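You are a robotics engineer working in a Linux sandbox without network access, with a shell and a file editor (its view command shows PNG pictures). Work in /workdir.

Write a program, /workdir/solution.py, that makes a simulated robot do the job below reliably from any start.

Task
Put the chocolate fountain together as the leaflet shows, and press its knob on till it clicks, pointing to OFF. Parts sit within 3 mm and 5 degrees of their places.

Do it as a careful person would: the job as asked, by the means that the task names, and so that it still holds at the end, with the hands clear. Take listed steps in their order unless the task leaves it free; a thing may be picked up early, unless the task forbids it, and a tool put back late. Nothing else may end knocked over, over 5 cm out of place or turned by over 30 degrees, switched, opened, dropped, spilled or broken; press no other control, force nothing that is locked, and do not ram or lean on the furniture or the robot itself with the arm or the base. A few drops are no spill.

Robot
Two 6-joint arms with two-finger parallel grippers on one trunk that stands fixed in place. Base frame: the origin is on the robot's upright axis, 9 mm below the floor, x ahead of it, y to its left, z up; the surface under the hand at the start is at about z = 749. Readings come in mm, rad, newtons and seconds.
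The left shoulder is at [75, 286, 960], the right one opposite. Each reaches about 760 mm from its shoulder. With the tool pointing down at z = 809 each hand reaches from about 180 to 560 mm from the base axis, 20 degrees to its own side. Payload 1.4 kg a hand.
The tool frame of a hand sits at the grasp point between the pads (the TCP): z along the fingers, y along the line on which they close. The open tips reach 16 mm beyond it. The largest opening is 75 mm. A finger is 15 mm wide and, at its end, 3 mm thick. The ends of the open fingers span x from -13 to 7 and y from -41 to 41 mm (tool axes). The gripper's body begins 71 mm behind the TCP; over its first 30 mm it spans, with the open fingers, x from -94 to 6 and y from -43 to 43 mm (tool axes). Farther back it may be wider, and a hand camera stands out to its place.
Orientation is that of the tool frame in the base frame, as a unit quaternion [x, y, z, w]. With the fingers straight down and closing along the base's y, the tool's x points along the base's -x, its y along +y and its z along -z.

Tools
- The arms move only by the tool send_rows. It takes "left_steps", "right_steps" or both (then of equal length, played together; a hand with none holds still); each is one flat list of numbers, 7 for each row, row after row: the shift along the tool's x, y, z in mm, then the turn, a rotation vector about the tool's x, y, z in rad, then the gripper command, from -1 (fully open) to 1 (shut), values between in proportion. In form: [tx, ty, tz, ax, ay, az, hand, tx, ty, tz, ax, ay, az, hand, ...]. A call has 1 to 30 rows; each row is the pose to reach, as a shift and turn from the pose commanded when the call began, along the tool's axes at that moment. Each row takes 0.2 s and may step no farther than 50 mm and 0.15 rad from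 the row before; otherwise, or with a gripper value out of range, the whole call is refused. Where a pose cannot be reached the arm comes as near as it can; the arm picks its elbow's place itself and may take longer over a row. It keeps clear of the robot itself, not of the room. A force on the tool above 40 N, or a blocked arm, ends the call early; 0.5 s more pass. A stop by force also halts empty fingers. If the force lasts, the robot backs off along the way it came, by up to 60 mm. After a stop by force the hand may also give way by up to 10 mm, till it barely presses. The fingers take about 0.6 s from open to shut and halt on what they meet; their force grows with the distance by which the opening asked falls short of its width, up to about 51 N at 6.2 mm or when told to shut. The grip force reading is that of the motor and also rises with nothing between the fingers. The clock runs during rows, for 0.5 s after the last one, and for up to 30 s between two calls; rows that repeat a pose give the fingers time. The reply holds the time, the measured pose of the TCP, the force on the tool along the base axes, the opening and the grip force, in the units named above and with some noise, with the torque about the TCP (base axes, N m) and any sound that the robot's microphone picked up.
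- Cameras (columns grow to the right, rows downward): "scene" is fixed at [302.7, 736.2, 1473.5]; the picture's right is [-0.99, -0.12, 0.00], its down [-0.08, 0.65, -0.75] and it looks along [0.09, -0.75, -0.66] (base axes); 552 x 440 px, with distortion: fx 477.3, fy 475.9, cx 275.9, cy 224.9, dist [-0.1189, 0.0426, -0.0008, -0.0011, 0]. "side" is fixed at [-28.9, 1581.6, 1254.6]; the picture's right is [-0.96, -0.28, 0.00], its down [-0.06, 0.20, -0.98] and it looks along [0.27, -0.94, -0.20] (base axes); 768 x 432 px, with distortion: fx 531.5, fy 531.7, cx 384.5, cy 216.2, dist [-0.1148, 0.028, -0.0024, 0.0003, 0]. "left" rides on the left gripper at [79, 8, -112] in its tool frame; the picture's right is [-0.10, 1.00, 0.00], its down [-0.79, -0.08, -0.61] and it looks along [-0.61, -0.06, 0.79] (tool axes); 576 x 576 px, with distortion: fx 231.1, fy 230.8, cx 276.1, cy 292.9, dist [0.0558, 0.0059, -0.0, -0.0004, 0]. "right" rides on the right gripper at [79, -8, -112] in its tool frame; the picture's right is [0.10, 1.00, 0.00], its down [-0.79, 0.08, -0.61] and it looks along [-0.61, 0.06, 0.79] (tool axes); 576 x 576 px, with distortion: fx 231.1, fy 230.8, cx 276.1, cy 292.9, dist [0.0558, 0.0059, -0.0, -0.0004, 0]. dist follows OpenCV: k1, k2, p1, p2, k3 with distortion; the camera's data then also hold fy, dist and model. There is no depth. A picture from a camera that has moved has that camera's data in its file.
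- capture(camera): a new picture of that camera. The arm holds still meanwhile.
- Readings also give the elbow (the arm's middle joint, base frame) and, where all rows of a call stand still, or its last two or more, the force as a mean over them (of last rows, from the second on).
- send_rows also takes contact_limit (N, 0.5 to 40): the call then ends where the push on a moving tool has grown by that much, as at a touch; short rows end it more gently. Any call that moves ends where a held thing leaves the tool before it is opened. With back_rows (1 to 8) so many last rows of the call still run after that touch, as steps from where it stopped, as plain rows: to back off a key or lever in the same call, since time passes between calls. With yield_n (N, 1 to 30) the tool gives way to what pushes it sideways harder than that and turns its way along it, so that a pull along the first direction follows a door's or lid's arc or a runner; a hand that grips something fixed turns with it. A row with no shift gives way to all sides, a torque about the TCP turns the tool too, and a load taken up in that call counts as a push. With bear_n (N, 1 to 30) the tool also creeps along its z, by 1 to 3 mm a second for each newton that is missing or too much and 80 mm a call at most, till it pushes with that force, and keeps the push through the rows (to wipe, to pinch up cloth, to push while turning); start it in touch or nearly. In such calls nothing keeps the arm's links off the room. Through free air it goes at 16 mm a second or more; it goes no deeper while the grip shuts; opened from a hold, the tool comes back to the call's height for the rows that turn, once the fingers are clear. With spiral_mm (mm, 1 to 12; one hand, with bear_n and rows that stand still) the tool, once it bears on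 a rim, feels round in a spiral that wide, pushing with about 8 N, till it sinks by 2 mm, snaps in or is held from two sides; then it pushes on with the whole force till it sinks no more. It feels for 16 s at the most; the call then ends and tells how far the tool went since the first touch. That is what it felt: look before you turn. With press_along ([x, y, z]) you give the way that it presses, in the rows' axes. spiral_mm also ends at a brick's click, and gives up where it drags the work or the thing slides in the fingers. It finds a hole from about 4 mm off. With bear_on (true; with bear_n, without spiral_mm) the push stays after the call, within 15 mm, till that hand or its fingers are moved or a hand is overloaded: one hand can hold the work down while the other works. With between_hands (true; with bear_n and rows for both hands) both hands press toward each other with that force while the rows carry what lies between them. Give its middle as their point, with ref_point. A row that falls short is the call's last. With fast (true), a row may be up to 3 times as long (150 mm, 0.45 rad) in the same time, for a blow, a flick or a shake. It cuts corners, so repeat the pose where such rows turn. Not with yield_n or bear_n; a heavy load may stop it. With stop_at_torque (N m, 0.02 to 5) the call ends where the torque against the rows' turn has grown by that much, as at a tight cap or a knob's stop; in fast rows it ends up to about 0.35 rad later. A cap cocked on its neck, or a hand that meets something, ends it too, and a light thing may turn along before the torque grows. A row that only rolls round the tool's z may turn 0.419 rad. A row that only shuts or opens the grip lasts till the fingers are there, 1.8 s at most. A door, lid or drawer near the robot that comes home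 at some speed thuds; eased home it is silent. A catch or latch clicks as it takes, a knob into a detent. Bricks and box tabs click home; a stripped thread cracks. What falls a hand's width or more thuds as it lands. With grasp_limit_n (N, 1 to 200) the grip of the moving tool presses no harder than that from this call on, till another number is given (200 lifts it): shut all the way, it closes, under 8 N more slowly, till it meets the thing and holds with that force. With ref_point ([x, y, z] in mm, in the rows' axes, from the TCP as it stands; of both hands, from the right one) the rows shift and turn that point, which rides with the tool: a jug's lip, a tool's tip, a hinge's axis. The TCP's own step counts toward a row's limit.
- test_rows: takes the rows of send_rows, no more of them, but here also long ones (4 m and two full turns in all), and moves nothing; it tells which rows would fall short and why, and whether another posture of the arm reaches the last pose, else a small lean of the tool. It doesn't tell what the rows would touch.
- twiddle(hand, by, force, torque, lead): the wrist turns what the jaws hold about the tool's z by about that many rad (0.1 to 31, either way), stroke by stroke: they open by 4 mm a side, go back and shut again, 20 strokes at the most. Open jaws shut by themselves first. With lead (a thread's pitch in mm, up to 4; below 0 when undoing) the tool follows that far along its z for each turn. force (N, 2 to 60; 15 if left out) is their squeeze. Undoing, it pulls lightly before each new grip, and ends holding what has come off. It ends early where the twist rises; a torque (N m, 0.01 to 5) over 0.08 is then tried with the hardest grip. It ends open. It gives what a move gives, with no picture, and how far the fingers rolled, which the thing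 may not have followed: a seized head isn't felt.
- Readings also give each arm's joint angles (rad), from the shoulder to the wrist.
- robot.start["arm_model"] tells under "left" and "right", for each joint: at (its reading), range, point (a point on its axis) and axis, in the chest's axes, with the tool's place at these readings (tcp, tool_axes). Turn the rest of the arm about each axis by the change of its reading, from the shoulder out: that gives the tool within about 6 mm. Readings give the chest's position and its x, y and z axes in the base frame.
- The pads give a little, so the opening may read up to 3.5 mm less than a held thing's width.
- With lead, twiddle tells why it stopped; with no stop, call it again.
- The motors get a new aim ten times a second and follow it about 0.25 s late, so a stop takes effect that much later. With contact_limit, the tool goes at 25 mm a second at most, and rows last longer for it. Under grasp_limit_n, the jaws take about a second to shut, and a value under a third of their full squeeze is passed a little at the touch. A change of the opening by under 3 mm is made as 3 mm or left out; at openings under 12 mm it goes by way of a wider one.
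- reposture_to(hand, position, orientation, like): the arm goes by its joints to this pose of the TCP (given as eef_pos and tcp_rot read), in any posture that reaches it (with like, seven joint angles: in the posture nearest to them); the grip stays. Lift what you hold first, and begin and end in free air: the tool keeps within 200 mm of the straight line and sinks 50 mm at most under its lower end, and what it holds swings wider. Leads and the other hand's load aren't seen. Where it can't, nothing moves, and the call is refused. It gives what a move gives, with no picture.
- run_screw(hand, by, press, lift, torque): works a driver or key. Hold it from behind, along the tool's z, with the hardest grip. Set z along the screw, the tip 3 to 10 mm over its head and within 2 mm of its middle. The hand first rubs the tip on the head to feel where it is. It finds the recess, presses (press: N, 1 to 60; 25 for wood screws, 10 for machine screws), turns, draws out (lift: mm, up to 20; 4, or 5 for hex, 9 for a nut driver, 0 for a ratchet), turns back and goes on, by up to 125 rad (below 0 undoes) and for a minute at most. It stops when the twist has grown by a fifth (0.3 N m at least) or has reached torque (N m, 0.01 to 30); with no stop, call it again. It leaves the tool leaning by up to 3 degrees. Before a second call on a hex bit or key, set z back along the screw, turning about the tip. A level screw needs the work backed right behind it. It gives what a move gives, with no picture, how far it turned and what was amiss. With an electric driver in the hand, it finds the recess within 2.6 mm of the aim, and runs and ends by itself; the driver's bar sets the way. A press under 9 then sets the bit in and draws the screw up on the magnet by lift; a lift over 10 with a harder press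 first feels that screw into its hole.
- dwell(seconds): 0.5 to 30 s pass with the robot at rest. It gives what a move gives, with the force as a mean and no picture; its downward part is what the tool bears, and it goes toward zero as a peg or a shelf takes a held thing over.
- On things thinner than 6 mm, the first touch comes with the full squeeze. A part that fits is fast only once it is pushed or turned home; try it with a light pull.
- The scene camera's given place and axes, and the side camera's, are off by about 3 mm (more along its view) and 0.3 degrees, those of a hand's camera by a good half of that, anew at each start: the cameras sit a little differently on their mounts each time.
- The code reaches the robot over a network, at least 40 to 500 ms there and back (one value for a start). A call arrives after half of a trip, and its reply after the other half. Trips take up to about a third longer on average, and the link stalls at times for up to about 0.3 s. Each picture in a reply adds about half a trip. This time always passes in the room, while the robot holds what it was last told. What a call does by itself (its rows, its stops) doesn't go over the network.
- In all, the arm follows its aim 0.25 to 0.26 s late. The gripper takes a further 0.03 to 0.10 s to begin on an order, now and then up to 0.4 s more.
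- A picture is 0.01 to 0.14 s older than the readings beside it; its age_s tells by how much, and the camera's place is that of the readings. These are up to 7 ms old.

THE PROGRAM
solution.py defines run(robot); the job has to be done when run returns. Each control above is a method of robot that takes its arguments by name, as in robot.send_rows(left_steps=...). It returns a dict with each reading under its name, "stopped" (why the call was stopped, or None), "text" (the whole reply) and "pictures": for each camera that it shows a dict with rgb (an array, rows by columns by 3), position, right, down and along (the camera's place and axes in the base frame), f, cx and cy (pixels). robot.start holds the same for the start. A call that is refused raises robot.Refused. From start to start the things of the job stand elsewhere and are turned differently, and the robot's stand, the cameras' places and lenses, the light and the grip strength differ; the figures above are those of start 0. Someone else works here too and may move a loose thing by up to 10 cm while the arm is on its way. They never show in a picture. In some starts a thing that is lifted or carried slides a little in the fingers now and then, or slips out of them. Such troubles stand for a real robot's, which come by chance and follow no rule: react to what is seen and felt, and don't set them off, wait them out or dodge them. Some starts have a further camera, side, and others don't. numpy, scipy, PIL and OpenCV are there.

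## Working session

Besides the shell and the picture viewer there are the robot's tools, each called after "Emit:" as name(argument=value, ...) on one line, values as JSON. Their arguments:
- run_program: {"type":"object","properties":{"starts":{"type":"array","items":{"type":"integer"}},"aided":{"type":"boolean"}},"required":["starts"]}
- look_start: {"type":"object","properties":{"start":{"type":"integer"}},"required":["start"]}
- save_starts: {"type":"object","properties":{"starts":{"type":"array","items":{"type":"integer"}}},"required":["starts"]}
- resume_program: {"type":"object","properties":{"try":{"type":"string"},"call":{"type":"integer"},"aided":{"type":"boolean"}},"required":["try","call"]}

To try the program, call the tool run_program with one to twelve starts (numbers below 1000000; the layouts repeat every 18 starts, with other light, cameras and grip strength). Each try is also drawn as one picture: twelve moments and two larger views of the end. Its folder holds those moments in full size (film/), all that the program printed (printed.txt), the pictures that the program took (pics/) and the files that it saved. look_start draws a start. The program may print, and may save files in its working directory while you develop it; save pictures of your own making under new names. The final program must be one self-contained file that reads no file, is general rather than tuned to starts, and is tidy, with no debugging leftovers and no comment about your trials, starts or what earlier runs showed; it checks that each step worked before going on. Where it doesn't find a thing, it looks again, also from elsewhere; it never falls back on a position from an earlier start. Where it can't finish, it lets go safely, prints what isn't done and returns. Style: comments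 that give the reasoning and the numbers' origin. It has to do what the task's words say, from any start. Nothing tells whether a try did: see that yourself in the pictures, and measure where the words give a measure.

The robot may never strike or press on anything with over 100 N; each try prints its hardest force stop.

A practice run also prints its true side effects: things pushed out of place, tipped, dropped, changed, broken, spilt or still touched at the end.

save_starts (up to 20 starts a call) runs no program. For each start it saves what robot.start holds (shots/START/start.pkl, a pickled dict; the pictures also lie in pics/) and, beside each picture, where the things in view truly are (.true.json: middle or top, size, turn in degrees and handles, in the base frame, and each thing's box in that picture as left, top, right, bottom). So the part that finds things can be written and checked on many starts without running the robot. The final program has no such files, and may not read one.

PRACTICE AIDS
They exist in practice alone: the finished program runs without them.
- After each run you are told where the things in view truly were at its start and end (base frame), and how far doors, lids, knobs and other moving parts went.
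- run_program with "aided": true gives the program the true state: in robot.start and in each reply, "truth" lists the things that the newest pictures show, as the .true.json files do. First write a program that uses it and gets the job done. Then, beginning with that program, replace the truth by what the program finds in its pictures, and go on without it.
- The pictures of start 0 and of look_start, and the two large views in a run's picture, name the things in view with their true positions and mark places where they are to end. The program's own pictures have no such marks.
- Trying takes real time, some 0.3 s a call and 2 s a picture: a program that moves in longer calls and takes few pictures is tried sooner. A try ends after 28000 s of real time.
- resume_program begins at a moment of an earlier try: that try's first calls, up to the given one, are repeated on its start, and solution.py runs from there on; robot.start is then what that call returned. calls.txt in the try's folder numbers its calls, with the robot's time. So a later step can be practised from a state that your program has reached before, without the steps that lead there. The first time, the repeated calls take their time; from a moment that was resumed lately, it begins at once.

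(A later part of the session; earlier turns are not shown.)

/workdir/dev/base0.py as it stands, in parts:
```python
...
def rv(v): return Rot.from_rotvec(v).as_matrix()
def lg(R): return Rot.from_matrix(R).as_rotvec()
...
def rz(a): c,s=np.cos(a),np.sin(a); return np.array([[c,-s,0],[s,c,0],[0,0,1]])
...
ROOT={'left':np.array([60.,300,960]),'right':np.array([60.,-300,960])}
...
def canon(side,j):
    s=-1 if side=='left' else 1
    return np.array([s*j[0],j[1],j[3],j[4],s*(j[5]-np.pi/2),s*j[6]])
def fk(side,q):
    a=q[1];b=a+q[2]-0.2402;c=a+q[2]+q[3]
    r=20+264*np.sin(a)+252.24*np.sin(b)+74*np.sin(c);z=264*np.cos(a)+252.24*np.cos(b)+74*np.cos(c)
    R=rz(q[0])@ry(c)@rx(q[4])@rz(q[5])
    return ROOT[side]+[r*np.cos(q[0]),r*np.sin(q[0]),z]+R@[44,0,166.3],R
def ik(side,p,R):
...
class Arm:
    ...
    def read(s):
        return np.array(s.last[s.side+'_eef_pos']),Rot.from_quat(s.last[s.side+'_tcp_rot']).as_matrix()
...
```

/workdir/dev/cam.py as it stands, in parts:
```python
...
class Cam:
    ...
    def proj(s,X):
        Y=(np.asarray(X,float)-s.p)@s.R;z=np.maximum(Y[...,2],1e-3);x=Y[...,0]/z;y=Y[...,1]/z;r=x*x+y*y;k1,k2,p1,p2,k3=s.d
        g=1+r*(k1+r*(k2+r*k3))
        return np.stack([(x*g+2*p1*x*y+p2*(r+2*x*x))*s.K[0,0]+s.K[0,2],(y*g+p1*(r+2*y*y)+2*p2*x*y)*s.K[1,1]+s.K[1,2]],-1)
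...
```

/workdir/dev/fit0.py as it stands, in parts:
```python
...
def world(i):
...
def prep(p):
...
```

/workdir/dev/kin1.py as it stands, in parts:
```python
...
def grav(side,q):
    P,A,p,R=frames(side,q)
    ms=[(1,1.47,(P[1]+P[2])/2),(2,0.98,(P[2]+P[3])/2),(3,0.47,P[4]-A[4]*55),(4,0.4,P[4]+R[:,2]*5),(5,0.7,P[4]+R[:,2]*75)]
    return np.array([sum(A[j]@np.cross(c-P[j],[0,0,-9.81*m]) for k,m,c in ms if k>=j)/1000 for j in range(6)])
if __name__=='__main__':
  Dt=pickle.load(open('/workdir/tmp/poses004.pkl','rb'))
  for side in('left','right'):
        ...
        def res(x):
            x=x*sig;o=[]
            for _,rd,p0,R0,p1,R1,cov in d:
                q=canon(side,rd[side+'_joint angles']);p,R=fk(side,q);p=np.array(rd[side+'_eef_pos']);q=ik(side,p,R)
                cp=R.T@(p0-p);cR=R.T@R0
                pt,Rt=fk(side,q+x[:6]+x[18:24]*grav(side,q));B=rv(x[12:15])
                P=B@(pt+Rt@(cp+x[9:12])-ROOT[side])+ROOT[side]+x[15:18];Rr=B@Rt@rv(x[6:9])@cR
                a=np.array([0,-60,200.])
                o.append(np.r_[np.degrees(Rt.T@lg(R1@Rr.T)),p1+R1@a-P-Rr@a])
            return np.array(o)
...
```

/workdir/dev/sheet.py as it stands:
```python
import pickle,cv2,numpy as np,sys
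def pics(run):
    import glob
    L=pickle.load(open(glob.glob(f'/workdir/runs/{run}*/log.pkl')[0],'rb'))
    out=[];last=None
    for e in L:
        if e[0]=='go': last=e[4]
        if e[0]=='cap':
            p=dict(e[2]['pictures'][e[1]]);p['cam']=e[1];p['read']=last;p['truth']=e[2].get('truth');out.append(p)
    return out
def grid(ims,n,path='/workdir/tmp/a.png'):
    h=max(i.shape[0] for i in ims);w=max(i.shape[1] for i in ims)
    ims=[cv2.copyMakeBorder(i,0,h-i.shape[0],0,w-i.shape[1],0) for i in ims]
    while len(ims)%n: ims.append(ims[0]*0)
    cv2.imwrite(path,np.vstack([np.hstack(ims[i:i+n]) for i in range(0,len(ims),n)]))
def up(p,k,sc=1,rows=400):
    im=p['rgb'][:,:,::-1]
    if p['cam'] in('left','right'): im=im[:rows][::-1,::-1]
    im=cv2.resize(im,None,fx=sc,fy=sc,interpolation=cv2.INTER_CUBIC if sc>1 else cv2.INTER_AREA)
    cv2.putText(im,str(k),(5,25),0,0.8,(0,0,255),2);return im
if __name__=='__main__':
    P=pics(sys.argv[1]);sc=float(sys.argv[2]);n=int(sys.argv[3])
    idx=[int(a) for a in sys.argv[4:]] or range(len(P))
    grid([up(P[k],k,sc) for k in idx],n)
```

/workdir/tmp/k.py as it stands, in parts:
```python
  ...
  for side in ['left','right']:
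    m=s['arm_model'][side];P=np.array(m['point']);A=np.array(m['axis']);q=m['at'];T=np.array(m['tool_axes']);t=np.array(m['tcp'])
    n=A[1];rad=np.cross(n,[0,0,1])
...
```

```bash
cd /workdir
cd dev; cat > kin2.py <<'E'
from kin1 import *
def calib0():
    Dt=pickle.load(open('/workdir/tmp/poses004.pkl','rb'));out={}
    for side in('left','right'):
        d=[e for e in Dt if e[0]==side];sig=np.array([.05]*6+[.003]*3+[1.5]*3+[.02]*3+[10]*3+[.01]*6)
        def model(x,rd,p0,R0,side=side):
            q=canon(side,rd[side+'_joint angles']);p,R=fk(side,q);p=np.array(rd[side+'_eef_pos']);q=ik(side,p,R)
            cp=R.T@(p0-p);cR=R.T@R0
            pt,Rt=fk(side,q+x[:6]+x[18:24]*grav(side,q));B=rv(x[12:15])
            T=lambda v:B@(v-ROOT[side])+ROOT[side]+x[15:18]
            return T(pt+Rt@(cp+x[9:12])),B@Rt@rv(x[6:9])@cR,T(pt),B@Rt
        def res(x):
            o=[]
            for _,rd,p0,R0,p1,R1,cov in d:
                P,Rr,_,Rt=model(x*sig,rd,p0,R0);a=np.array([0,-60,200.]);o.append(np.r_[np.degrees(Rt.T@lg(R1@Rr.T)),p1+R1@a-P-Rr@a])
            return np.array(o)
        x=least_squares(lambda x:np.r_[(res(x)/([.1]*3+[.4]*3)).ravel(),x],np.zeros(24)).x*sig
        out[side]=lambda rd,p0=np.zeros(3),R0=np.eye(3),x=x,model=model:model(x,rd,p0,R0)
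    return out
def plane(c,o,u,v,ur,vr,sc,gain=1,step=10):
    a=np.arange(ur[0],ur[1],1/sc);b=np.arange(vr[0],vr[1],1/sc)
    uv=c.proj(o+a[None,:,None]*u+b[:,None,None]*v).astype(np.float32)
    im=cv2.remap(np.ascontiguousarray(c.rgb[:,:,::-1]),uv[...,0],uv[...,1],cv2.INTER_CUBIC);im=(255*(im/255.)**(1/gain)).astype(np.uint8)
    for x in range(int(np.ceil(ur[0]/step))*step,ur[1],step):
        for y in range(int(np.ceil(vr[0]/step))*step,vr[1],step): cv2.circle(im,(int((x-ur[0])*sc),int((y-vr[0])*sc)),2 if x%(5*step)==0 and y%(5*step)==0 else 1,(0,0,255) if x==0 or y==0 else (255,255,0),-1)
        if x%(2*step)==0: cv2.putText(im,str(x),(int((x-ur[0])*sc)-10,12),0,.4,(255,0,255))
    for y in range(int(np.ceil(vr[0]/2/step))*2*step,vr[1],2*step): cv2.putText(im,str(y),(0,int((y-vr[0])*sc)+4),0,.4,(255,0,255))
    return im
if __name__=='__main__':
    M=calib0();P=pics('005');ims=[]
    for k,o,u,ur in[(0,[0,-40,0],0,(-110,120)),(4,[5,0,0],1,(-90,90)),(7,[-70,0,0],1,(-90,90))]:
        c=prep(P[k]);c.p,c.R,_,_=M['right'](P[k]['read'],c.p0,c.R0);_,_,p,R=M['left'](P[k]['read'])
        print(R.T@(c.p-p))
        ims.append(plane(c,p+R@o,R[:,u],R[:,2],ur,(-260,30),3,1.8))
    grid([np.hstack(ims)],1)
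    Dt=pickle.load(open('/workdir/tmp/poses004.pkl','rb'));P=pics('004');W=world(0);e=(W['panel']-W['base'])/120;t=np.cross([0,0,1],e);ims=[];Z=np.array([0,0,1.]);B=W['base']+[-.25,-.3,0]
    C={}
    for k in range(22): c=prep(P[k]);c.p,c.R=Dt[k][4:6];C[k]=c
    for k in(4,16,18): ims.append(plane(C[k],B+[0,0,40],t,e,(-50,50),(65,170),5))
    for k,o,ur,vr,sc in[(11,B,(-100,100),(-140,20),2.5),(7,W['knob'],(-25,25),(-35,12),10),(21,W['basin'],(-100,100),(-80,60),2.5)]:
        u=np.cross(o-C[k].p,Z);u/=np.linalg.norm(u);ims.append(plane(C[k],o,u,-Z,ur,vr,sc,1.4));print(C[k].p-o)
    grid(ims,3,'/workdir/tmp/b.png')
E
python3 kin2.py
```

```text
[  -8.484 -258.315  -74.275]
[255.72  -12.309 -74.438]
[-277.768    4.595  -68.738]
[-217.277  333.63   138.712]
[-84.361 110.961 119.333]
[ -77.427 -249.106  116.141]
```

View /workdir/tmp/a.png

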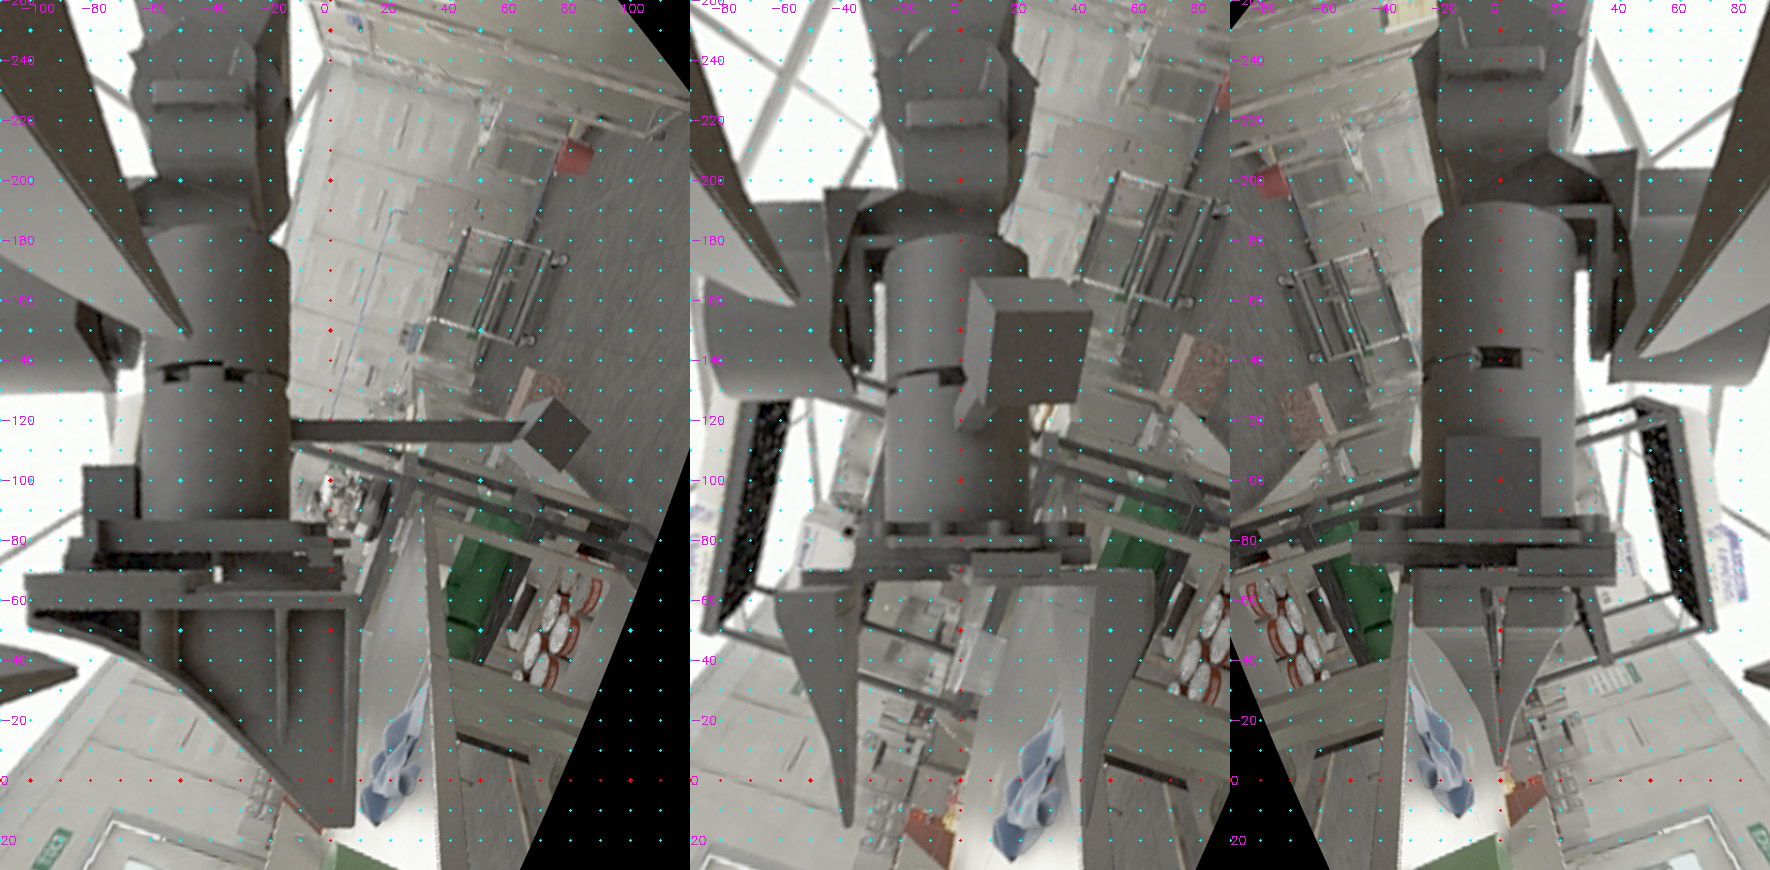

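View /workdir/tmp/b.png

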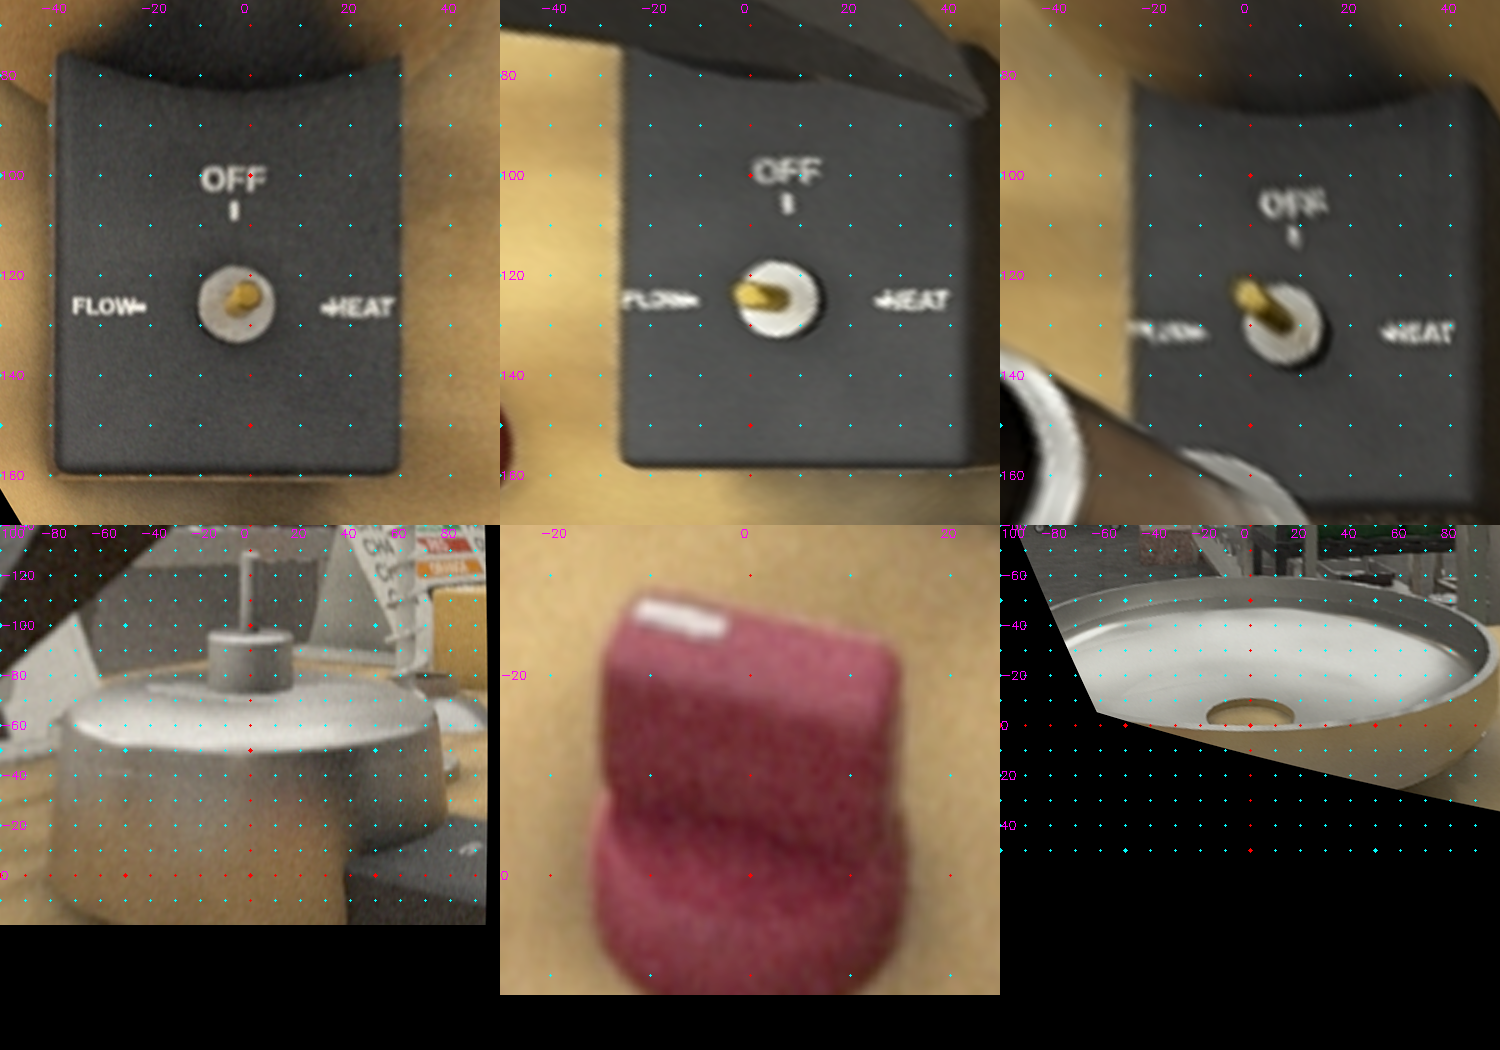

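Emit:
save_starts(starts=[18,19,20,21,22,23,24,25,26,27,28,29,30,31,32,33,34,35])

```text
shots/18: start.pkl, pics/000_scene.true.json, pics/000_right.true.json, pics/000_left.true.json, pics/000_side.true.json
shots/19: start.pkl, pics/000_scene.true.json, pics/000_right.true.json, pics/000_left.true.json, pics/000_side.true.json
shots/20: start.pkl, pics/000_scene.true.json, pics/000_right.true.json, pics/000_left.true.json, pics/000_side.true.json
shots/21: start.pkl, pics/000_scene.true.json, pics/000_right.true.json, pics/000_left.true.json, pics/000_side.true.json
shots/22: start.pkl, pics/000_scene.true.json, pics/000_right.true.json, pics/000_left.true.json, pics/000_side.true.json
shots/23: start.pkl, pics/000_scene.true.json, pics/000_right.true.json, pics/000_left.true.json, pics/000_side.true.json
shots/24: start.pkl, pics/000_scene.true.json, pics/000_right.true.json, pics/000_left.true.json, pics/000_side.true.json
shots/25: start.pkl, pics/000_scene.true.json, pics/000_right.true.json, pics/000_left.true.json, pics/000_side.true.json
shots/26: start.pkl, pics/000_scene.true.json, pics/000_right.true.json, pics/000_left.true.json, pics/000_side.true.json
shots/27: start.pkl, pics/000_scene.true.json, pics/000_right.true.json, pics/000_left.true.json, pics/000_side.true.json
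shots/28: start.pkl, pics/000_scene.true.json, pics/000_right.true.json, pics/000_left.true.json, pics/000_side.true.json
shots/29: start.pkl, pics/000_scene.true.json, pics/000_right.true.json, pics/000_left.true.json, pics/000_side.true.json
shots/30: start.pkl, pics/000_scene.true.json, pics/000_right.true.json, pics/000_left.true.json, pics/000_side.true.json
shots/31: start.pkl, pics/000_scene.true.json, pics/000_right.true.json, pics/000_left.true.json, pics/000_side.true.json
shots/32: start.pkl, pics/000_scene.true.json, pics/000_right.true.json, pics/000_left.true.json, pics/000_side.true.json
shots/33: start.pkl, pics/000_scene.true.json, pics/000_right.true.json, pics/000_left.true.json, pics/000_side.true.json
shots/34: start.pkl, pics/000_scene.true.json, pics/000_right.true.json, pics/000_left.true.json, pics/000_side.true.json
shots/35: start.pkl, pics/000_scene.true.json, pics/000_right.true.json, pics/000_left.true.json, pics/000_side.true.json
```

```bash
cd /workdir
python3 - <<'E'
import sys;sys.path.insert(0,'/workdir/dev')
from kin2 import *
for i in [0,1,2,5,6,9]:
    a,b=world(i),world(i+18);s=[pickle.load(open(f'/workdir/shots/{k}/start.pkl','rb')) for k in(i,i+18)]
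    print(i,b['base']-a['base'],b['TL']-a['TL'],b['knob']-a['knob'],b['kyaw']-a['kyaw'],[x['pictures']['scene']['position'] for x in s],[x['left_eef_pos'] for x in s],[(x['pictures']['left']['cx'],x['pictures']['left']['dist'][0]) for x in s])
Dt=pickle.load(open('/workdir/tmp/poses004.pkl','rb'));P=pics('004');W=world(0);B=W['base']+[-.25,-.3,0]
C={}
for k in range(22): c=prep(P[k]);c.p,c.R=Dt[k][4:6];C[k]=c
e=(W['panel']-W['base'])/120;t=np.cross([0,0,1],e);Z=np.array([0,0,1.])
def tri(obs):
    A=np.zeros((3,3));b=np.zeros(3)
    for k,(u,v) in obs:
        X=B+40*Z+t*(u/5-50)+e*(v/5+65);d=X-C[k].p;d/=np.linalg.norm(d);M=np.eye(3)-np.outer(d,d);A+=M;b+=M@X
    X=np.linalg.solve(A,b)-B;return np.array([X@t,X@e,X[2]])
print('tick',tri([(4,(234,210)),(16,(288,203)),(18,(294,236))]))
print('washer',tri([(4,(236,304)),(16,(279,298)),(18,(283,324))]))
print('shaft top',tri([(4,(246,294)),(16,(248,294)),(18,(248,292))]))
# robot plate edge: rays through its top front edge
ims=[]
for i in(4,5):
    s=pickle.load(open(f'/workdir/shots/{i}/start.pkl','rb'));c=Cam(s['pictures']['scene'])
    ims.append(plane(c,np.array([0,0,893.]),np.array([0,1.,0]),np.array([1.,0,0]),(-500,500),(-160,300),0.9,1.6,step=20))
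for i in(2,5):
    s=pickle.load(open(f'/workdir/shots/{i}/start.pkl','rb'));c=Cam(s['pictures']['side'])
    ims.append(plane(c,np.array([0,-420,0.]),np.array([1.,0,0]),-Z,(-240,360),(-1000,-720),1.5,1.6,step=20))
grid(ims,2)
E
```

```text
0 [ 0.  0. -6.] [ 0.  0. -6.] [ 0.  0. -6.] 0.0 [array([ 302.7,  736.2, 1473.5]), array([1158.1,  777.9, 1611.8])] [[265.2, 68.4, 1004.5], [290.2, 412.7, 993.5]] [(276.1, np.float64(0.0558)), (276.1, np.float64(0.0558))]
1 [0. 0. 5.] [0. 0. 5.] [0. 0. 5.] 0.0 [array([  26.7,  451. , 1583.5]), array([1046.6,  366.6, 1422. ])] [[316.6, 347.6, 989.9], [316.5, 347.4, 992.7]] [(276.1, np.float64(0.0558)), (276.1, np.float64(0.0558))]
2 [ 0.  0. 17.] [-1.  0. 17.] [ 0.  0. 17.] 0.0 [array([   98.7, -1392.6,  1806.2]), array([  99.7, -994. , 1644.4])] [[248.1, 115.6, 1031.2], [265.1, 458.1, 999.4]] [(276.1, np.float64(0.0558)), (276.1, np.float64(0.0558))]
5 [0. 0. 1.] [0. 0. 1.] [0. 0. 1.] 0.0 [array([1066.8, -167.1, 1514. ]), array([ 862.8, -638.9, 1518.8])] [[270.9, -4.2, 996.6], [271.9, 17.5, 998.0]] [(276.1, np.float64(0.0558)), (276.1, np.float64(0.0558))]
6 [ 0.  0. -1.] [ 0.  0. -1.] [ 0.  0. -1.] 0.0 [array([ 520.2, -564.3, 1511.1]), array([ 425.5, -468.4, 1623.8])] [[328.2, 335.7, 996.9], [267.5, 293.2, 995.7]] [(276.1, np.float64(0.0558)), (276.1, np.float64(0.0558))]
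9 [ 0.  0. -2.] [ 0.  0. -2.] [ 0.  0. -2.] 0.0 [array([ 319.5, -773. , 1443.3]), array([ 159.8, -587.3, 1614.6])] [[299.7, 150.2, 991.9], [278.5, 186.5, 1023.5]] [(276.1, np.float64(0.0558)), (276.1, np.float64(0.0558))]
tick [ -0.141 103.287  30.366]
washer [ -0.391 123.7    32.459]
shaft top [ -0.582 123.618  39.831]
```

View /workdir/tmp/a.png

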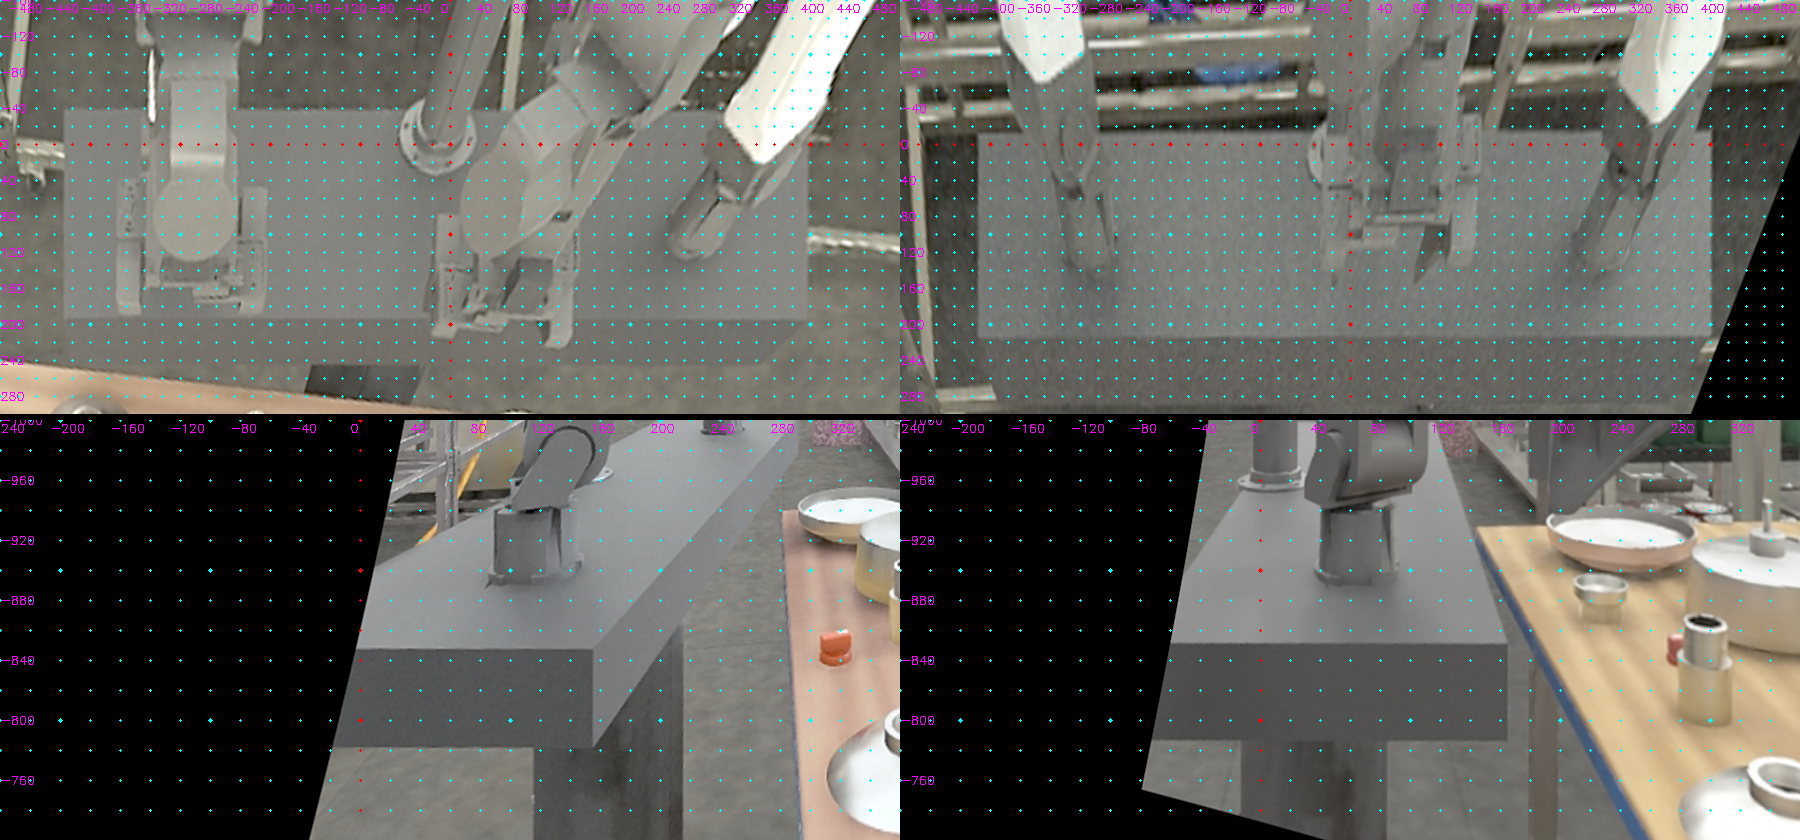

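```bash
cd /workdir; mkdir -p src
cat > src/a_geometry.py <<'E'
import cv2
import numpy as np
from scipy.spatial import ConvexHull
from scipy.spatial.transform import Rotation

UP = np.array([0.0, 0.0, 1.0])
SIDES = ("left", "right")
OTHER = {"left": "right", "right": "left"}


class Trouble(Exception):
    """A step did not work out; the caller looks again and decides what to do."""


# ---------------------------------------------------------------- poses (4 x 4, mm and rad)

def turn(axis, angle):
    """Rotation about x, y or z (axis 0, 1, 2); angle may be an array."""
    angle = np.asarray(angle, float)
    R = np.zeros(angle.shape + (3, 3))
    i, j = (axis + 1) % 3, (axis + 2) % 3
    R[..., axis, axis] = 1
    R[..., i, i] = R[..., j, j] = np.cos(angle)
    R[..., j, i] = np.sin(angle)
    R[..., i, j] = -R[..., j, i]
    return R


def rotation(vector):
    return Rotation.from_rotvec(vector).as_matrix()


def rotvec(R):
    return Rotation.from_matrix(R).as_rotvec()


def pose(p=(0, 0, 0), R=np.eye(3)):
    p = np.asarray(p, float)
    T = np.zeros(np.broadcast_shapes(p.shape[:-1], R.shape[:-2]) + (4, 4))
    T[..., :3, :3], T[..., :3, 3], T[..., 3, 3] = R, p, 1
    return T


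def inverse(T):
    R = np.swapaxes(T[..., :3, :3], -1, -2)
    return pose(-(R @ T[..., :3, 3:])[..., 0], R)


def apply(T, points):
    """Points (n, 3) or (3,) through one pose, or (n, 3) through k poses to (k, n, 3)."""
    points = np.asarray(points, float)
    if T.ndim == 2:
        return points @ T[:3, :3].T + T[:3, 3]
    return points @ np.swapaxes(T[:, :3, :3], 1, 2) + T[:, None, :3, 3]


def shifted(T, by):
    return pose(by) @ T


def unit(v):
    return v / (np.linalg.norm(v, axis=-1, keepdims=True) + 1e-12)


def wrap(angle):
    return (angle + np.pi) % (2 * np.pi) - np.pi


def heading(v):
    return np.arctan2(v[1], v[0])


def level(angle):
    return np.array([np.cos(angle), np.sin(angle), 0.0])


def swing(a, b):
    """The least rotation that takes direction a to direction b."""
    axis = np.cross(a, b)
    return rotation(unit(axis) * np.arctan2(np.linalg.norm(axis), a @ b))


def lean(T):
    """Degrees between a pose's z axis and the vertical."""
    return np.degrees(np.arccos(np.clip(T[2, 2], -1, 1)))


def pointing(yaw, pitch):
    """Tool axes with the fingers raised by pitch degrees from straight down, toward heading yaw."""
    return turn(2, yaw) @ turn(1, np.pi - np.radians(pitch))


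# ---------------------------------------------------------------- the arm
# Lengths and ranges are those of robot.start["arm_model"]. Joints are taken as (yaw, shoulder,
# elbow, wrist pitch, wrist yaw, roll) in the right arm's sense; the left arm reads mirrored.

ROOT = {"left": np.array([60.0, 300.0, 960.0]), "right": np.array([60.0, -300.0, 960.0])}
SHOULDER, UPPER_ARM, FOREARM, WRIST = 20.0, 264.0, 252.24, 74.0
FOREARM_BEND = 0.2402
WRIST_TO_TCP = np.array([44.0, 0.0, 166.3])
Q_LOW = np.array([-2.5, -1.536, 0.42, -1.536, -1.536, -2.059])  # the elbow stays short of straight
Q_HIGH = np.array([2.5, 2.059, 3.054, 1.536, 1.536, 2.059])


def joints_from_reading(side, angles):
    s = -1 if side == "left" else 1
    return np.array([s * angles[0], angles[1], angles[3], angles[4],
                     s * (angles[5] - np.pi / 2), s * angles[6]])


def chain(side, q):
    """A point on each joint's axis, the axes and the tool's pose, for joints q (..., 6)."""
    Z = turn(2, q[..., 0])
    out, across = Z[..., 0], Z[..., 1]
    upper = q[..., 1:2]
    fore = upper + q[..., 2:3] - FOREARM_BEND
    hand = upper + q[..., 2:3] + q[..., 3:4]
    points = [ROOT[side] + 0 * out, ROOT[side] + SHOULDER * out]
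    for length, angle in ((UPPER_ARM, upper), (FOREARM, fore), (WRIST, hand)):
        points.append(points[-1] + length * (np.sin(angle) * out + np.cos(angle) * UP))
    W = Z @ turn(1, hand[..., 0])
    R = W @ turn(0, q[..., 4]) @ turn(2, q[..., 5])
    axes = [Z[..., 2], across, across, across, W[..., 0], R[..., 2]]
    return np.stack(points + points[-1:], -2), np.stack(axes, -2), pose(points[-1] + R @ WRIST_TO_TCP, R)


def forward(side, q):
    return chain(side, q)[2]


def backward(side, T):
    """Joints for tool poses (..., 4, 4), elbow up. Beyond reach the elbow comes out straight."""
    w = T[..., :3, 3] - T[..., :3, :3] @ WRIST_TO_TCP - ROOT[side]
    yaw = np.arctan2(w[..., 1], w[..., 0])
    M = turn(2, -yaw) @ T[..., :3, :3]
    hand = (np.arctan2(M[..., 0, 2], M[..., 2, 2]) + 1) % (2 * np.pi) - 1
    r = np.hypot(w[..., 0], w[..., 1]) - SHOULDER - WRIST * np.sin(hand)
    z = w[..., 2] - WRIST * np.cos(hand)
    bend = np.arccos(np.clip((r * r + z * z - UPPER_ARM ** 2 - FOREARM ** 2) / (2 * UPPER_ARM * FOREARM), -1, 1))
    upper = np.arctan2(r, z) - np.arctan2(FOREARM * np.sin(bend), UPPER_ARM + FOREARM * np.cos(bend))
    elbow = bend + FOREARM_BEND
    return np.stack([yaw, upper, elbow, hand - upper - elbow, -np.arcsin(np.clip(M[..., 1, 2], -1, 1)),
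                     np.arctan2(M[..., 1, 0], M[..., 1, 1])], -1)


def joint_room(q):
    """How far (rad) the joint nearest to its limit is from it; below zero is out of reach."""
    return np.minimum(q - Q_LOW, Q_HIGH - q).min(-1)


def jacobian(side, q, point):
    """6 x 6: shift (mm) of a point that rides with the tool, and the tool's turn, for each rad."""
    points, axes, _ = chain(side, q)
    return np.vstack([np.cross(axes, point - points).T, axes.T])


def weight_torque(points, axes, kg, where):
    """N m that a mass puts on each joint."""
    return -9.81e-3 * kg * np.cross(axes, where[..., None, :] - points)[..., 2]
E
cat > src/c_arm.py <<'E'


# ---------------------------------------------------------------- driving a soft arm with friction

class Arm:
    """One arm, driven joint by joint in the frame of its own readings.

    A joint stays where it is until its aim is farther off than friction over stiffness. So a move
    leads each joint's aim by that lag, and ends with the aims put back on the joints, where
    nothing creeps. The lags are learnt as the arm moves.
    """

    STIFFNESS = np.array([80.0, 80.0, 80.0, 10.0, 10.0, 10.0])  # N m/rad: torque read over aim error
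    LAG = np.array([0.005, 0.022, 0.015, 0.019, 0.013, 0.011])  # rad: aim less reading in slow sweeps
    PULSE_GAIN = np.array([0.35, 0.35, 0.5, 0.35, 0.3, 0.22])  # share of a one-row pulse that is followed

    def __init__(self, robot, side):
        self.robot, self.side = robot, side
        self.note(robot.start)
        self.aim = self.q.copy()
        self.grip = -1.0
        self.lag = {1: self.LAG.copy(), -1: self.LAG.copy()}
        self.load = (0.0, np.zeros(3))  # kg, and where in the tool frame

    def note(self, reply):
        """Joint readings are rounded to 0.1 degree, the TCP's to 0.1 mm: let the TCP refine them."""
        side = self.side
        self.reply = reply
        q = joints_from_reading(side, reply[side + "_joint angles"])
        T = forward(side, q)
        R = Rotation.from_quat(reply[side + "_tcp_rot"]).as_matrix()
        miss = np.r_[reply[side + "_eef_pos"] - T[:3, 3], rotvec(R @ T[:3, :3].T)]
        scale = np.array([0.06] * 3 + [0.0006] * 3)
        J = jacobian(side, q, T[:3, 3]) / scale[:, None]
        self.q = q + np.linalg.solve(J.T @ J + np.eye(6) / 0.0006 ** 2, J.T @ (miss / scale))
        self.gap = reply[side + "_finger_gap"]
        self.force = np.array(reply[side + "_wrist_force"])

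    def resting(self, q):
        """The aim under which joints at q feel no pull: q, plus what the load weighs down."""
        points, axes, T = chain(self.side, q)
        kg, where = self.load
        return q - weight_torque(points, axes, kg, T[..., :3, :3] @ where + T[..., :3, 3]) / self.STIFFNESS

    def leading(self, way):
        return np.where(way > 0, self.lag[1], self.lag[-1]) * way

    def send(self, aims, **options):
        """Plays joint aims as rows, split where a step is over a row's 50 mm or 0.15 rad."""
        rows, last = [], self.aim
        for aim in np.clip(aims, Q_LOW + 0.005, Q_HIGH - 0.005):
            step = inverse(forward(self.side, last)) @ forward(self.side, aim)
            n = int(max(np.linalg.norm(step[:3, 3]) / 46, np.linalg.norm(rotvec(step[:3, :3])) / 0.13)) + 1
            rows += [last + (aim - last) * (k + 1) / n for k in range(n)]
            last = aim
        while rows:
            steps = inverse(forward(self.side, self.aim)) @ forward(self.side, np.array(rows[:30]))
            turns = rotvec(steps[:, :3, :3])
            wide = np.nonzero(np.linalg.norm(turns, axis=1) > 1.5)[0]  # rotation vectors stretch beyond
            n = wide[0] if len(wide) else len(steps)
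            flat = np.c_[steps[:n, :3, 3], turns[:n], np.full(n, self.grip)].ravel().tolist()
            self.note(self.robot.send_rows(**{self.side + "_steps": flat}, **options))
            self.aim, rows = rows[n - 1], rows[n:]
            if self.reply["stopped"] or "out of reach" in self.reply["text"]:
                why = self.reply["stopped"] or "out of reach"
                self.regain_aim()
                raise Trouble(f"the {self.side} arm was stopped: {why}")

    def regain_aim(self):
        """A call that ends early leaves the aim unknown; only reposture_to sets it outright."""
        for rise in (0, 8, 20, 40):
            self.aim = backward(self.side, shifted(forward(self.side, self.resting(self.q)), rise * UP))
            T = forward(self.side, self.aim)
            try:
                self.note(self.robot.reposture_to(
                    hand=self.side, position=T[:3, 3].tolist(), like=self.reply[self.side + "_joint angles"],
                    orientation=Rotation.from_matrix(T[:3, :3]).as_quat().tolist()))
                return
            except self.robot.Refused:
                self.aim = self.resting(self.q)

    def follow(self, path):
        """Takes the joints along path (one row each) and leaves them at rest at its end."""
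        path = np.vstack([self.q, path])
        steps = np.diff(path, axis=0)
        # A joint with next to no way left to go is not led: it would only jump past its place.
        travel = np.abs(steps).sum(0)
        way = np.sign(steps) * (travel > 0.003)
        aims = self.resting(path[1:]) + self.leading(way)
        self.send(np.vstack([aims, aims[-1], aims[-1], self.resting(path[-1])]))
        steady = np.abs(steps[-3:].sum(0)) > 0.012
        self.learn(way[-1] * steady, 0.3 * np.clip((path[-1] - self.q) * way[-1], -0.01, 0.01))

    def learn(self, way, more):
        for sign, lag in self.lag.items():
            lag[:] = np.clip(lag + more * (way == sign), 0.1 * self.LAG, 2.5 * self.LAG)

    def nudge(self, by):
        """Small joint steps. Below 6 mrad a pulse of one row is used: a held aim would overshoot."""
        way, before = np.sign(by), self.q
        pulsed = np.abs(by) < 0.006
        rest, end = self.resting(before), self.resting(before + by)
        pushed = rest + self.leading(way) + np.where(pulsed, by / self.PULSE_GAIN + 0.002 * way, by)
        held = [np.where(pulsed, rest, pushed)] * (0 if pulsed.all() else 3)
        self.send(held + [pushed, end])
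        self.learn(way, 0.5 * np.clip((before + by - self.q) * way, -0.005, 0.005))

    def settle(self, goal, point, across=0.5, upright=1.0, angle=0.012, tries=12):
        """Nudges until point (tool frame) is where joints goal put it, within so many mm and rad.

        The big joints step by a millimetre or more, the wrist by a third of that. So each round
        takes the finest set of joints that can do the job within the angle allowed.
        """
        want = forward(self.side, goal)
        allowed = np.array([across, across, upright, angle, angle, 2 * angle])
        for attempt in range(tries + 1):
            T = forward(self.side, self.q)
            miss = np.r_[apply(want, point) - apply(T, point), rotvec(want[:3, :3] @ T[:3, :3].T)] / allowed
            if self.worst(miss) < 1 or attempt == tries:
                return self.worst(miss) < 1
            J = jacobian(self.side, self.q, apply(T, point)) / allowed[:, None]
            for joints in ([4], [3], [3, 4], [3, 4, 5], [0, 3, 4, 5], [2, 3, 4, 5], [0, 2, 3, 4, 5],
                           [1, 3, 4, 5], [0, 1, 3, 4, 5], [0, 1, 2, 3, 4, 5]):
                A = J[:, joints]
                by = np.zeros(6)
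                by[joints] = np.linalg.solve(A.T @ A + np.eye(len(joints)) / 0.05 ** 2, A.T @ miss)
                if self.worst(miss - J @ by) < 0.65:
                    break
            self.nudge(by * (np.abs(by) > 0.0006))

    @staticmethod
    def worst(miss):
        return max(np.hypot(*miss[:2]), abs(miss[2]), np.hypot(*miss[3:5]), abs(miss[5]))

    def set_gap(self, mm, **options):
        self.grip = float(np.clip(1 - mm / 37.5, -1, 1))
        self.send([self.aim] * 2, **options)
E
cat > dev/hooks.py <<'E'


# ======== dev hooks
import pickle, time
np.set_printoptions(precision=2,suppress=True,linewidth=170)
LOG=[]
class Spy:
    def __init__(s,r): s.r=r;s.start=r.start;s.Refused=r.Refused;s.n=0;s.last=r.start;LOG.append(('start',r.start))
    def __getattr__(s,name):
        def f(**kw):
            s.n+=1;out=getattr(s.r,name)(**kw)
            if name=='capture': LOG.append(('cap',kw['camera'],out,s.n))
            elif name!='test_rows':
                LOG.append(('go',name,kw,s.n,out));s.last=out
                extra=[l for l in out['text'].split('\n') if not l.startswith(('left_','right_','chest','clock')) and 'joints allow' not in l and 'mean' not in l]
                if extra or out['stopped']: print('   [call',s.n,name,extra,out['stopped'],']')
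            return out
        return f
def save(): pickle.dump(LOG,open('log.pkl','wb'))
E
cd dev; cat > kin3.py <<'E'
from kin1 import *
import kin1
exec(open('/workdir/src/a_geometry.py').read())
Dt=pickle.load(open('/workdir/tmp/poses004.pkl','rb'))
for side in('left','right'):
  d=[e for e in Dt if e[0]==side];sig=np.array([.05]*6+[.003]*3+[1.5]*3+[.02]*3+[10]*3+[.01]*3)
  for var in 'ab':
    def res(x):
        x=x*sig;o=[];G=pose(ROOT[side]+x[15:18],rv(x[12:15]))@pose(-ROOT[side])
        for _,rd,p0,R0,p1,R1,cov in d:
            q=canon(side,rd[side+'_joint angles']);T=forward(side,q);T[:3,3]=rd[side+'_eef_pos'];Cm=inverse(T)@pose(p0,R0)
            dq=x[:6]+np.r_[0,x[18:21],0,0]*grav(side,q)
            Tt=G@forward(side,backward(side,T)+dq) if var=='b' else forward(side,backward(side,G@T)+dq)
            Cc=Tt@pose(x[9:12])@Cm@pose(R=rv(x[6:9]));a=np.array([0,-60,200.])
            o.append(np.r_[np.degrees(Tt[:3,:3].T@lg(R1@Cc[:3,:3].T)),rz(-q[0])@(p1+R1@a-apply(Cc,a))])
        return np.array(o)
    s=least_squares(lambda x:np.r_[(res(x)/([.1]*3+[.4]*3)).ravel(),x],np.zeros(21))
    print(side,var,res(s.x).std(0),[round(float(v),4) for v in s.x*sig])
  if side=='left': print(res(s.x).T.round(2))
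  Ms=[inverse(pose(e[1][side+'_eef_pos'],forward(side,canon(side,e[1][side+'_joint angles']))[:3,:3]))@pose(e[2],e[3]) for e in d]
  print('mount',np.mean([m[:3,3] for m in Ms],0),np.std([m[:3,3] for m in Ms],0),[round(float(v),5) for v in np.mean([lg(m[:3,:3]) for m in Ms],0)])
E
python3 kin3.py
```

```text
left a [0.1   0.065 0.114 0.35  0.896 0.389] [-0.0059, 0.001, 0.0216, -0.0833, -0.0393, 0.0044, 0.0003, -0.0002, -0.0004, -0.2459, 0.3767, 0.3795, -0.0003, -0.0188, -0.0009, -15.7288, -2.4634, 3.8855, 0.0012, -0.0013, 0.0098]
left b [0.112 0.064 0.125 0.422 0.904 0.474] [-0.0051, 0.0008, 0.0195, -0.0822, -0.0377, 0.004, -0.0003, -0.0001, -0.0001, -0.3141, -0.0052, 0.2565, 0.0002, -0.0173, -0.0008, -16.0637, -2.3244, 3.5176, 0.0011, -0.0014, 0.0099]
[[-0.13 -0.04  0.05 -0.04 -0.15  0.07 -0.08  0.09  0.14  0.12  0.14  0.1  -0.15  0.06 -0.18]
 [ 0.    0.09  0.04  0.01  0.05  0.03  0.1  -0.02  0.05 -0.1  -0.04 -0.09 -0.12  0.03 -0.03]
 [-0.14 -0.09 -0.05 -0.11  0.18  0.24  0.17 -0.02  0.06 -0.    0.06 -0.08 -0.23  0.06 -0.05]
 [-0.28  0.16  0.48  0.38 -0.29  0.17 -0.49  0.12  0.3   0.48 -0.27  0.83 -0.1  -0.82 -0.29]
 [ 0.9   0.96  0.12  0.36 -1.43 -1.02 -0.8   1.09 -0.4   0.01 -1.09  0.88  1.3  -1.26  0.33]
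 [-0.16 -0.72 -0.66 -0.24 -0.36 -0.18  0.19 -0.18 -0.06  0.04  0.47 -0.31  0.77  1.01  0.41]]
mount [  80.023    8.465 -113.164] [0.32  0.167 0.221] [-0.49649, -0.5476, 1.60213]
right a [0.084 0.091 0.111 0.23  0.644 0.135] [0.0043, 0.0004, 0.0017, 0.0095, 0.0246, 0.0068, -0.0006, 0.0001, 0.0001, 0.7499, -0.1044, -1.1894, 0.004, -0.0159, 0.0007, 1.9953, 2.1437, -3.2964, 0.0008, 0.0001, 0.0066]
right b [0.085 0.091 0.112 0.231 0.642 0.128] [0.0045, 0.0003, 0.0021, 0.0093, 0.0246, 0.0069, -0.0006, 0.0001, 0.0002, 0.7459, -0.1403, -1.1667, 0.0039, -0.0159, 0.0007, 1.9736, 2.1114, -3.2904, 0.0008, 0.0, 0.0068]
mount [  77.684   -7.915 -113.141] [0.481 0.29  0.457] [-0.53352, -0.48382, 1.41584]
```

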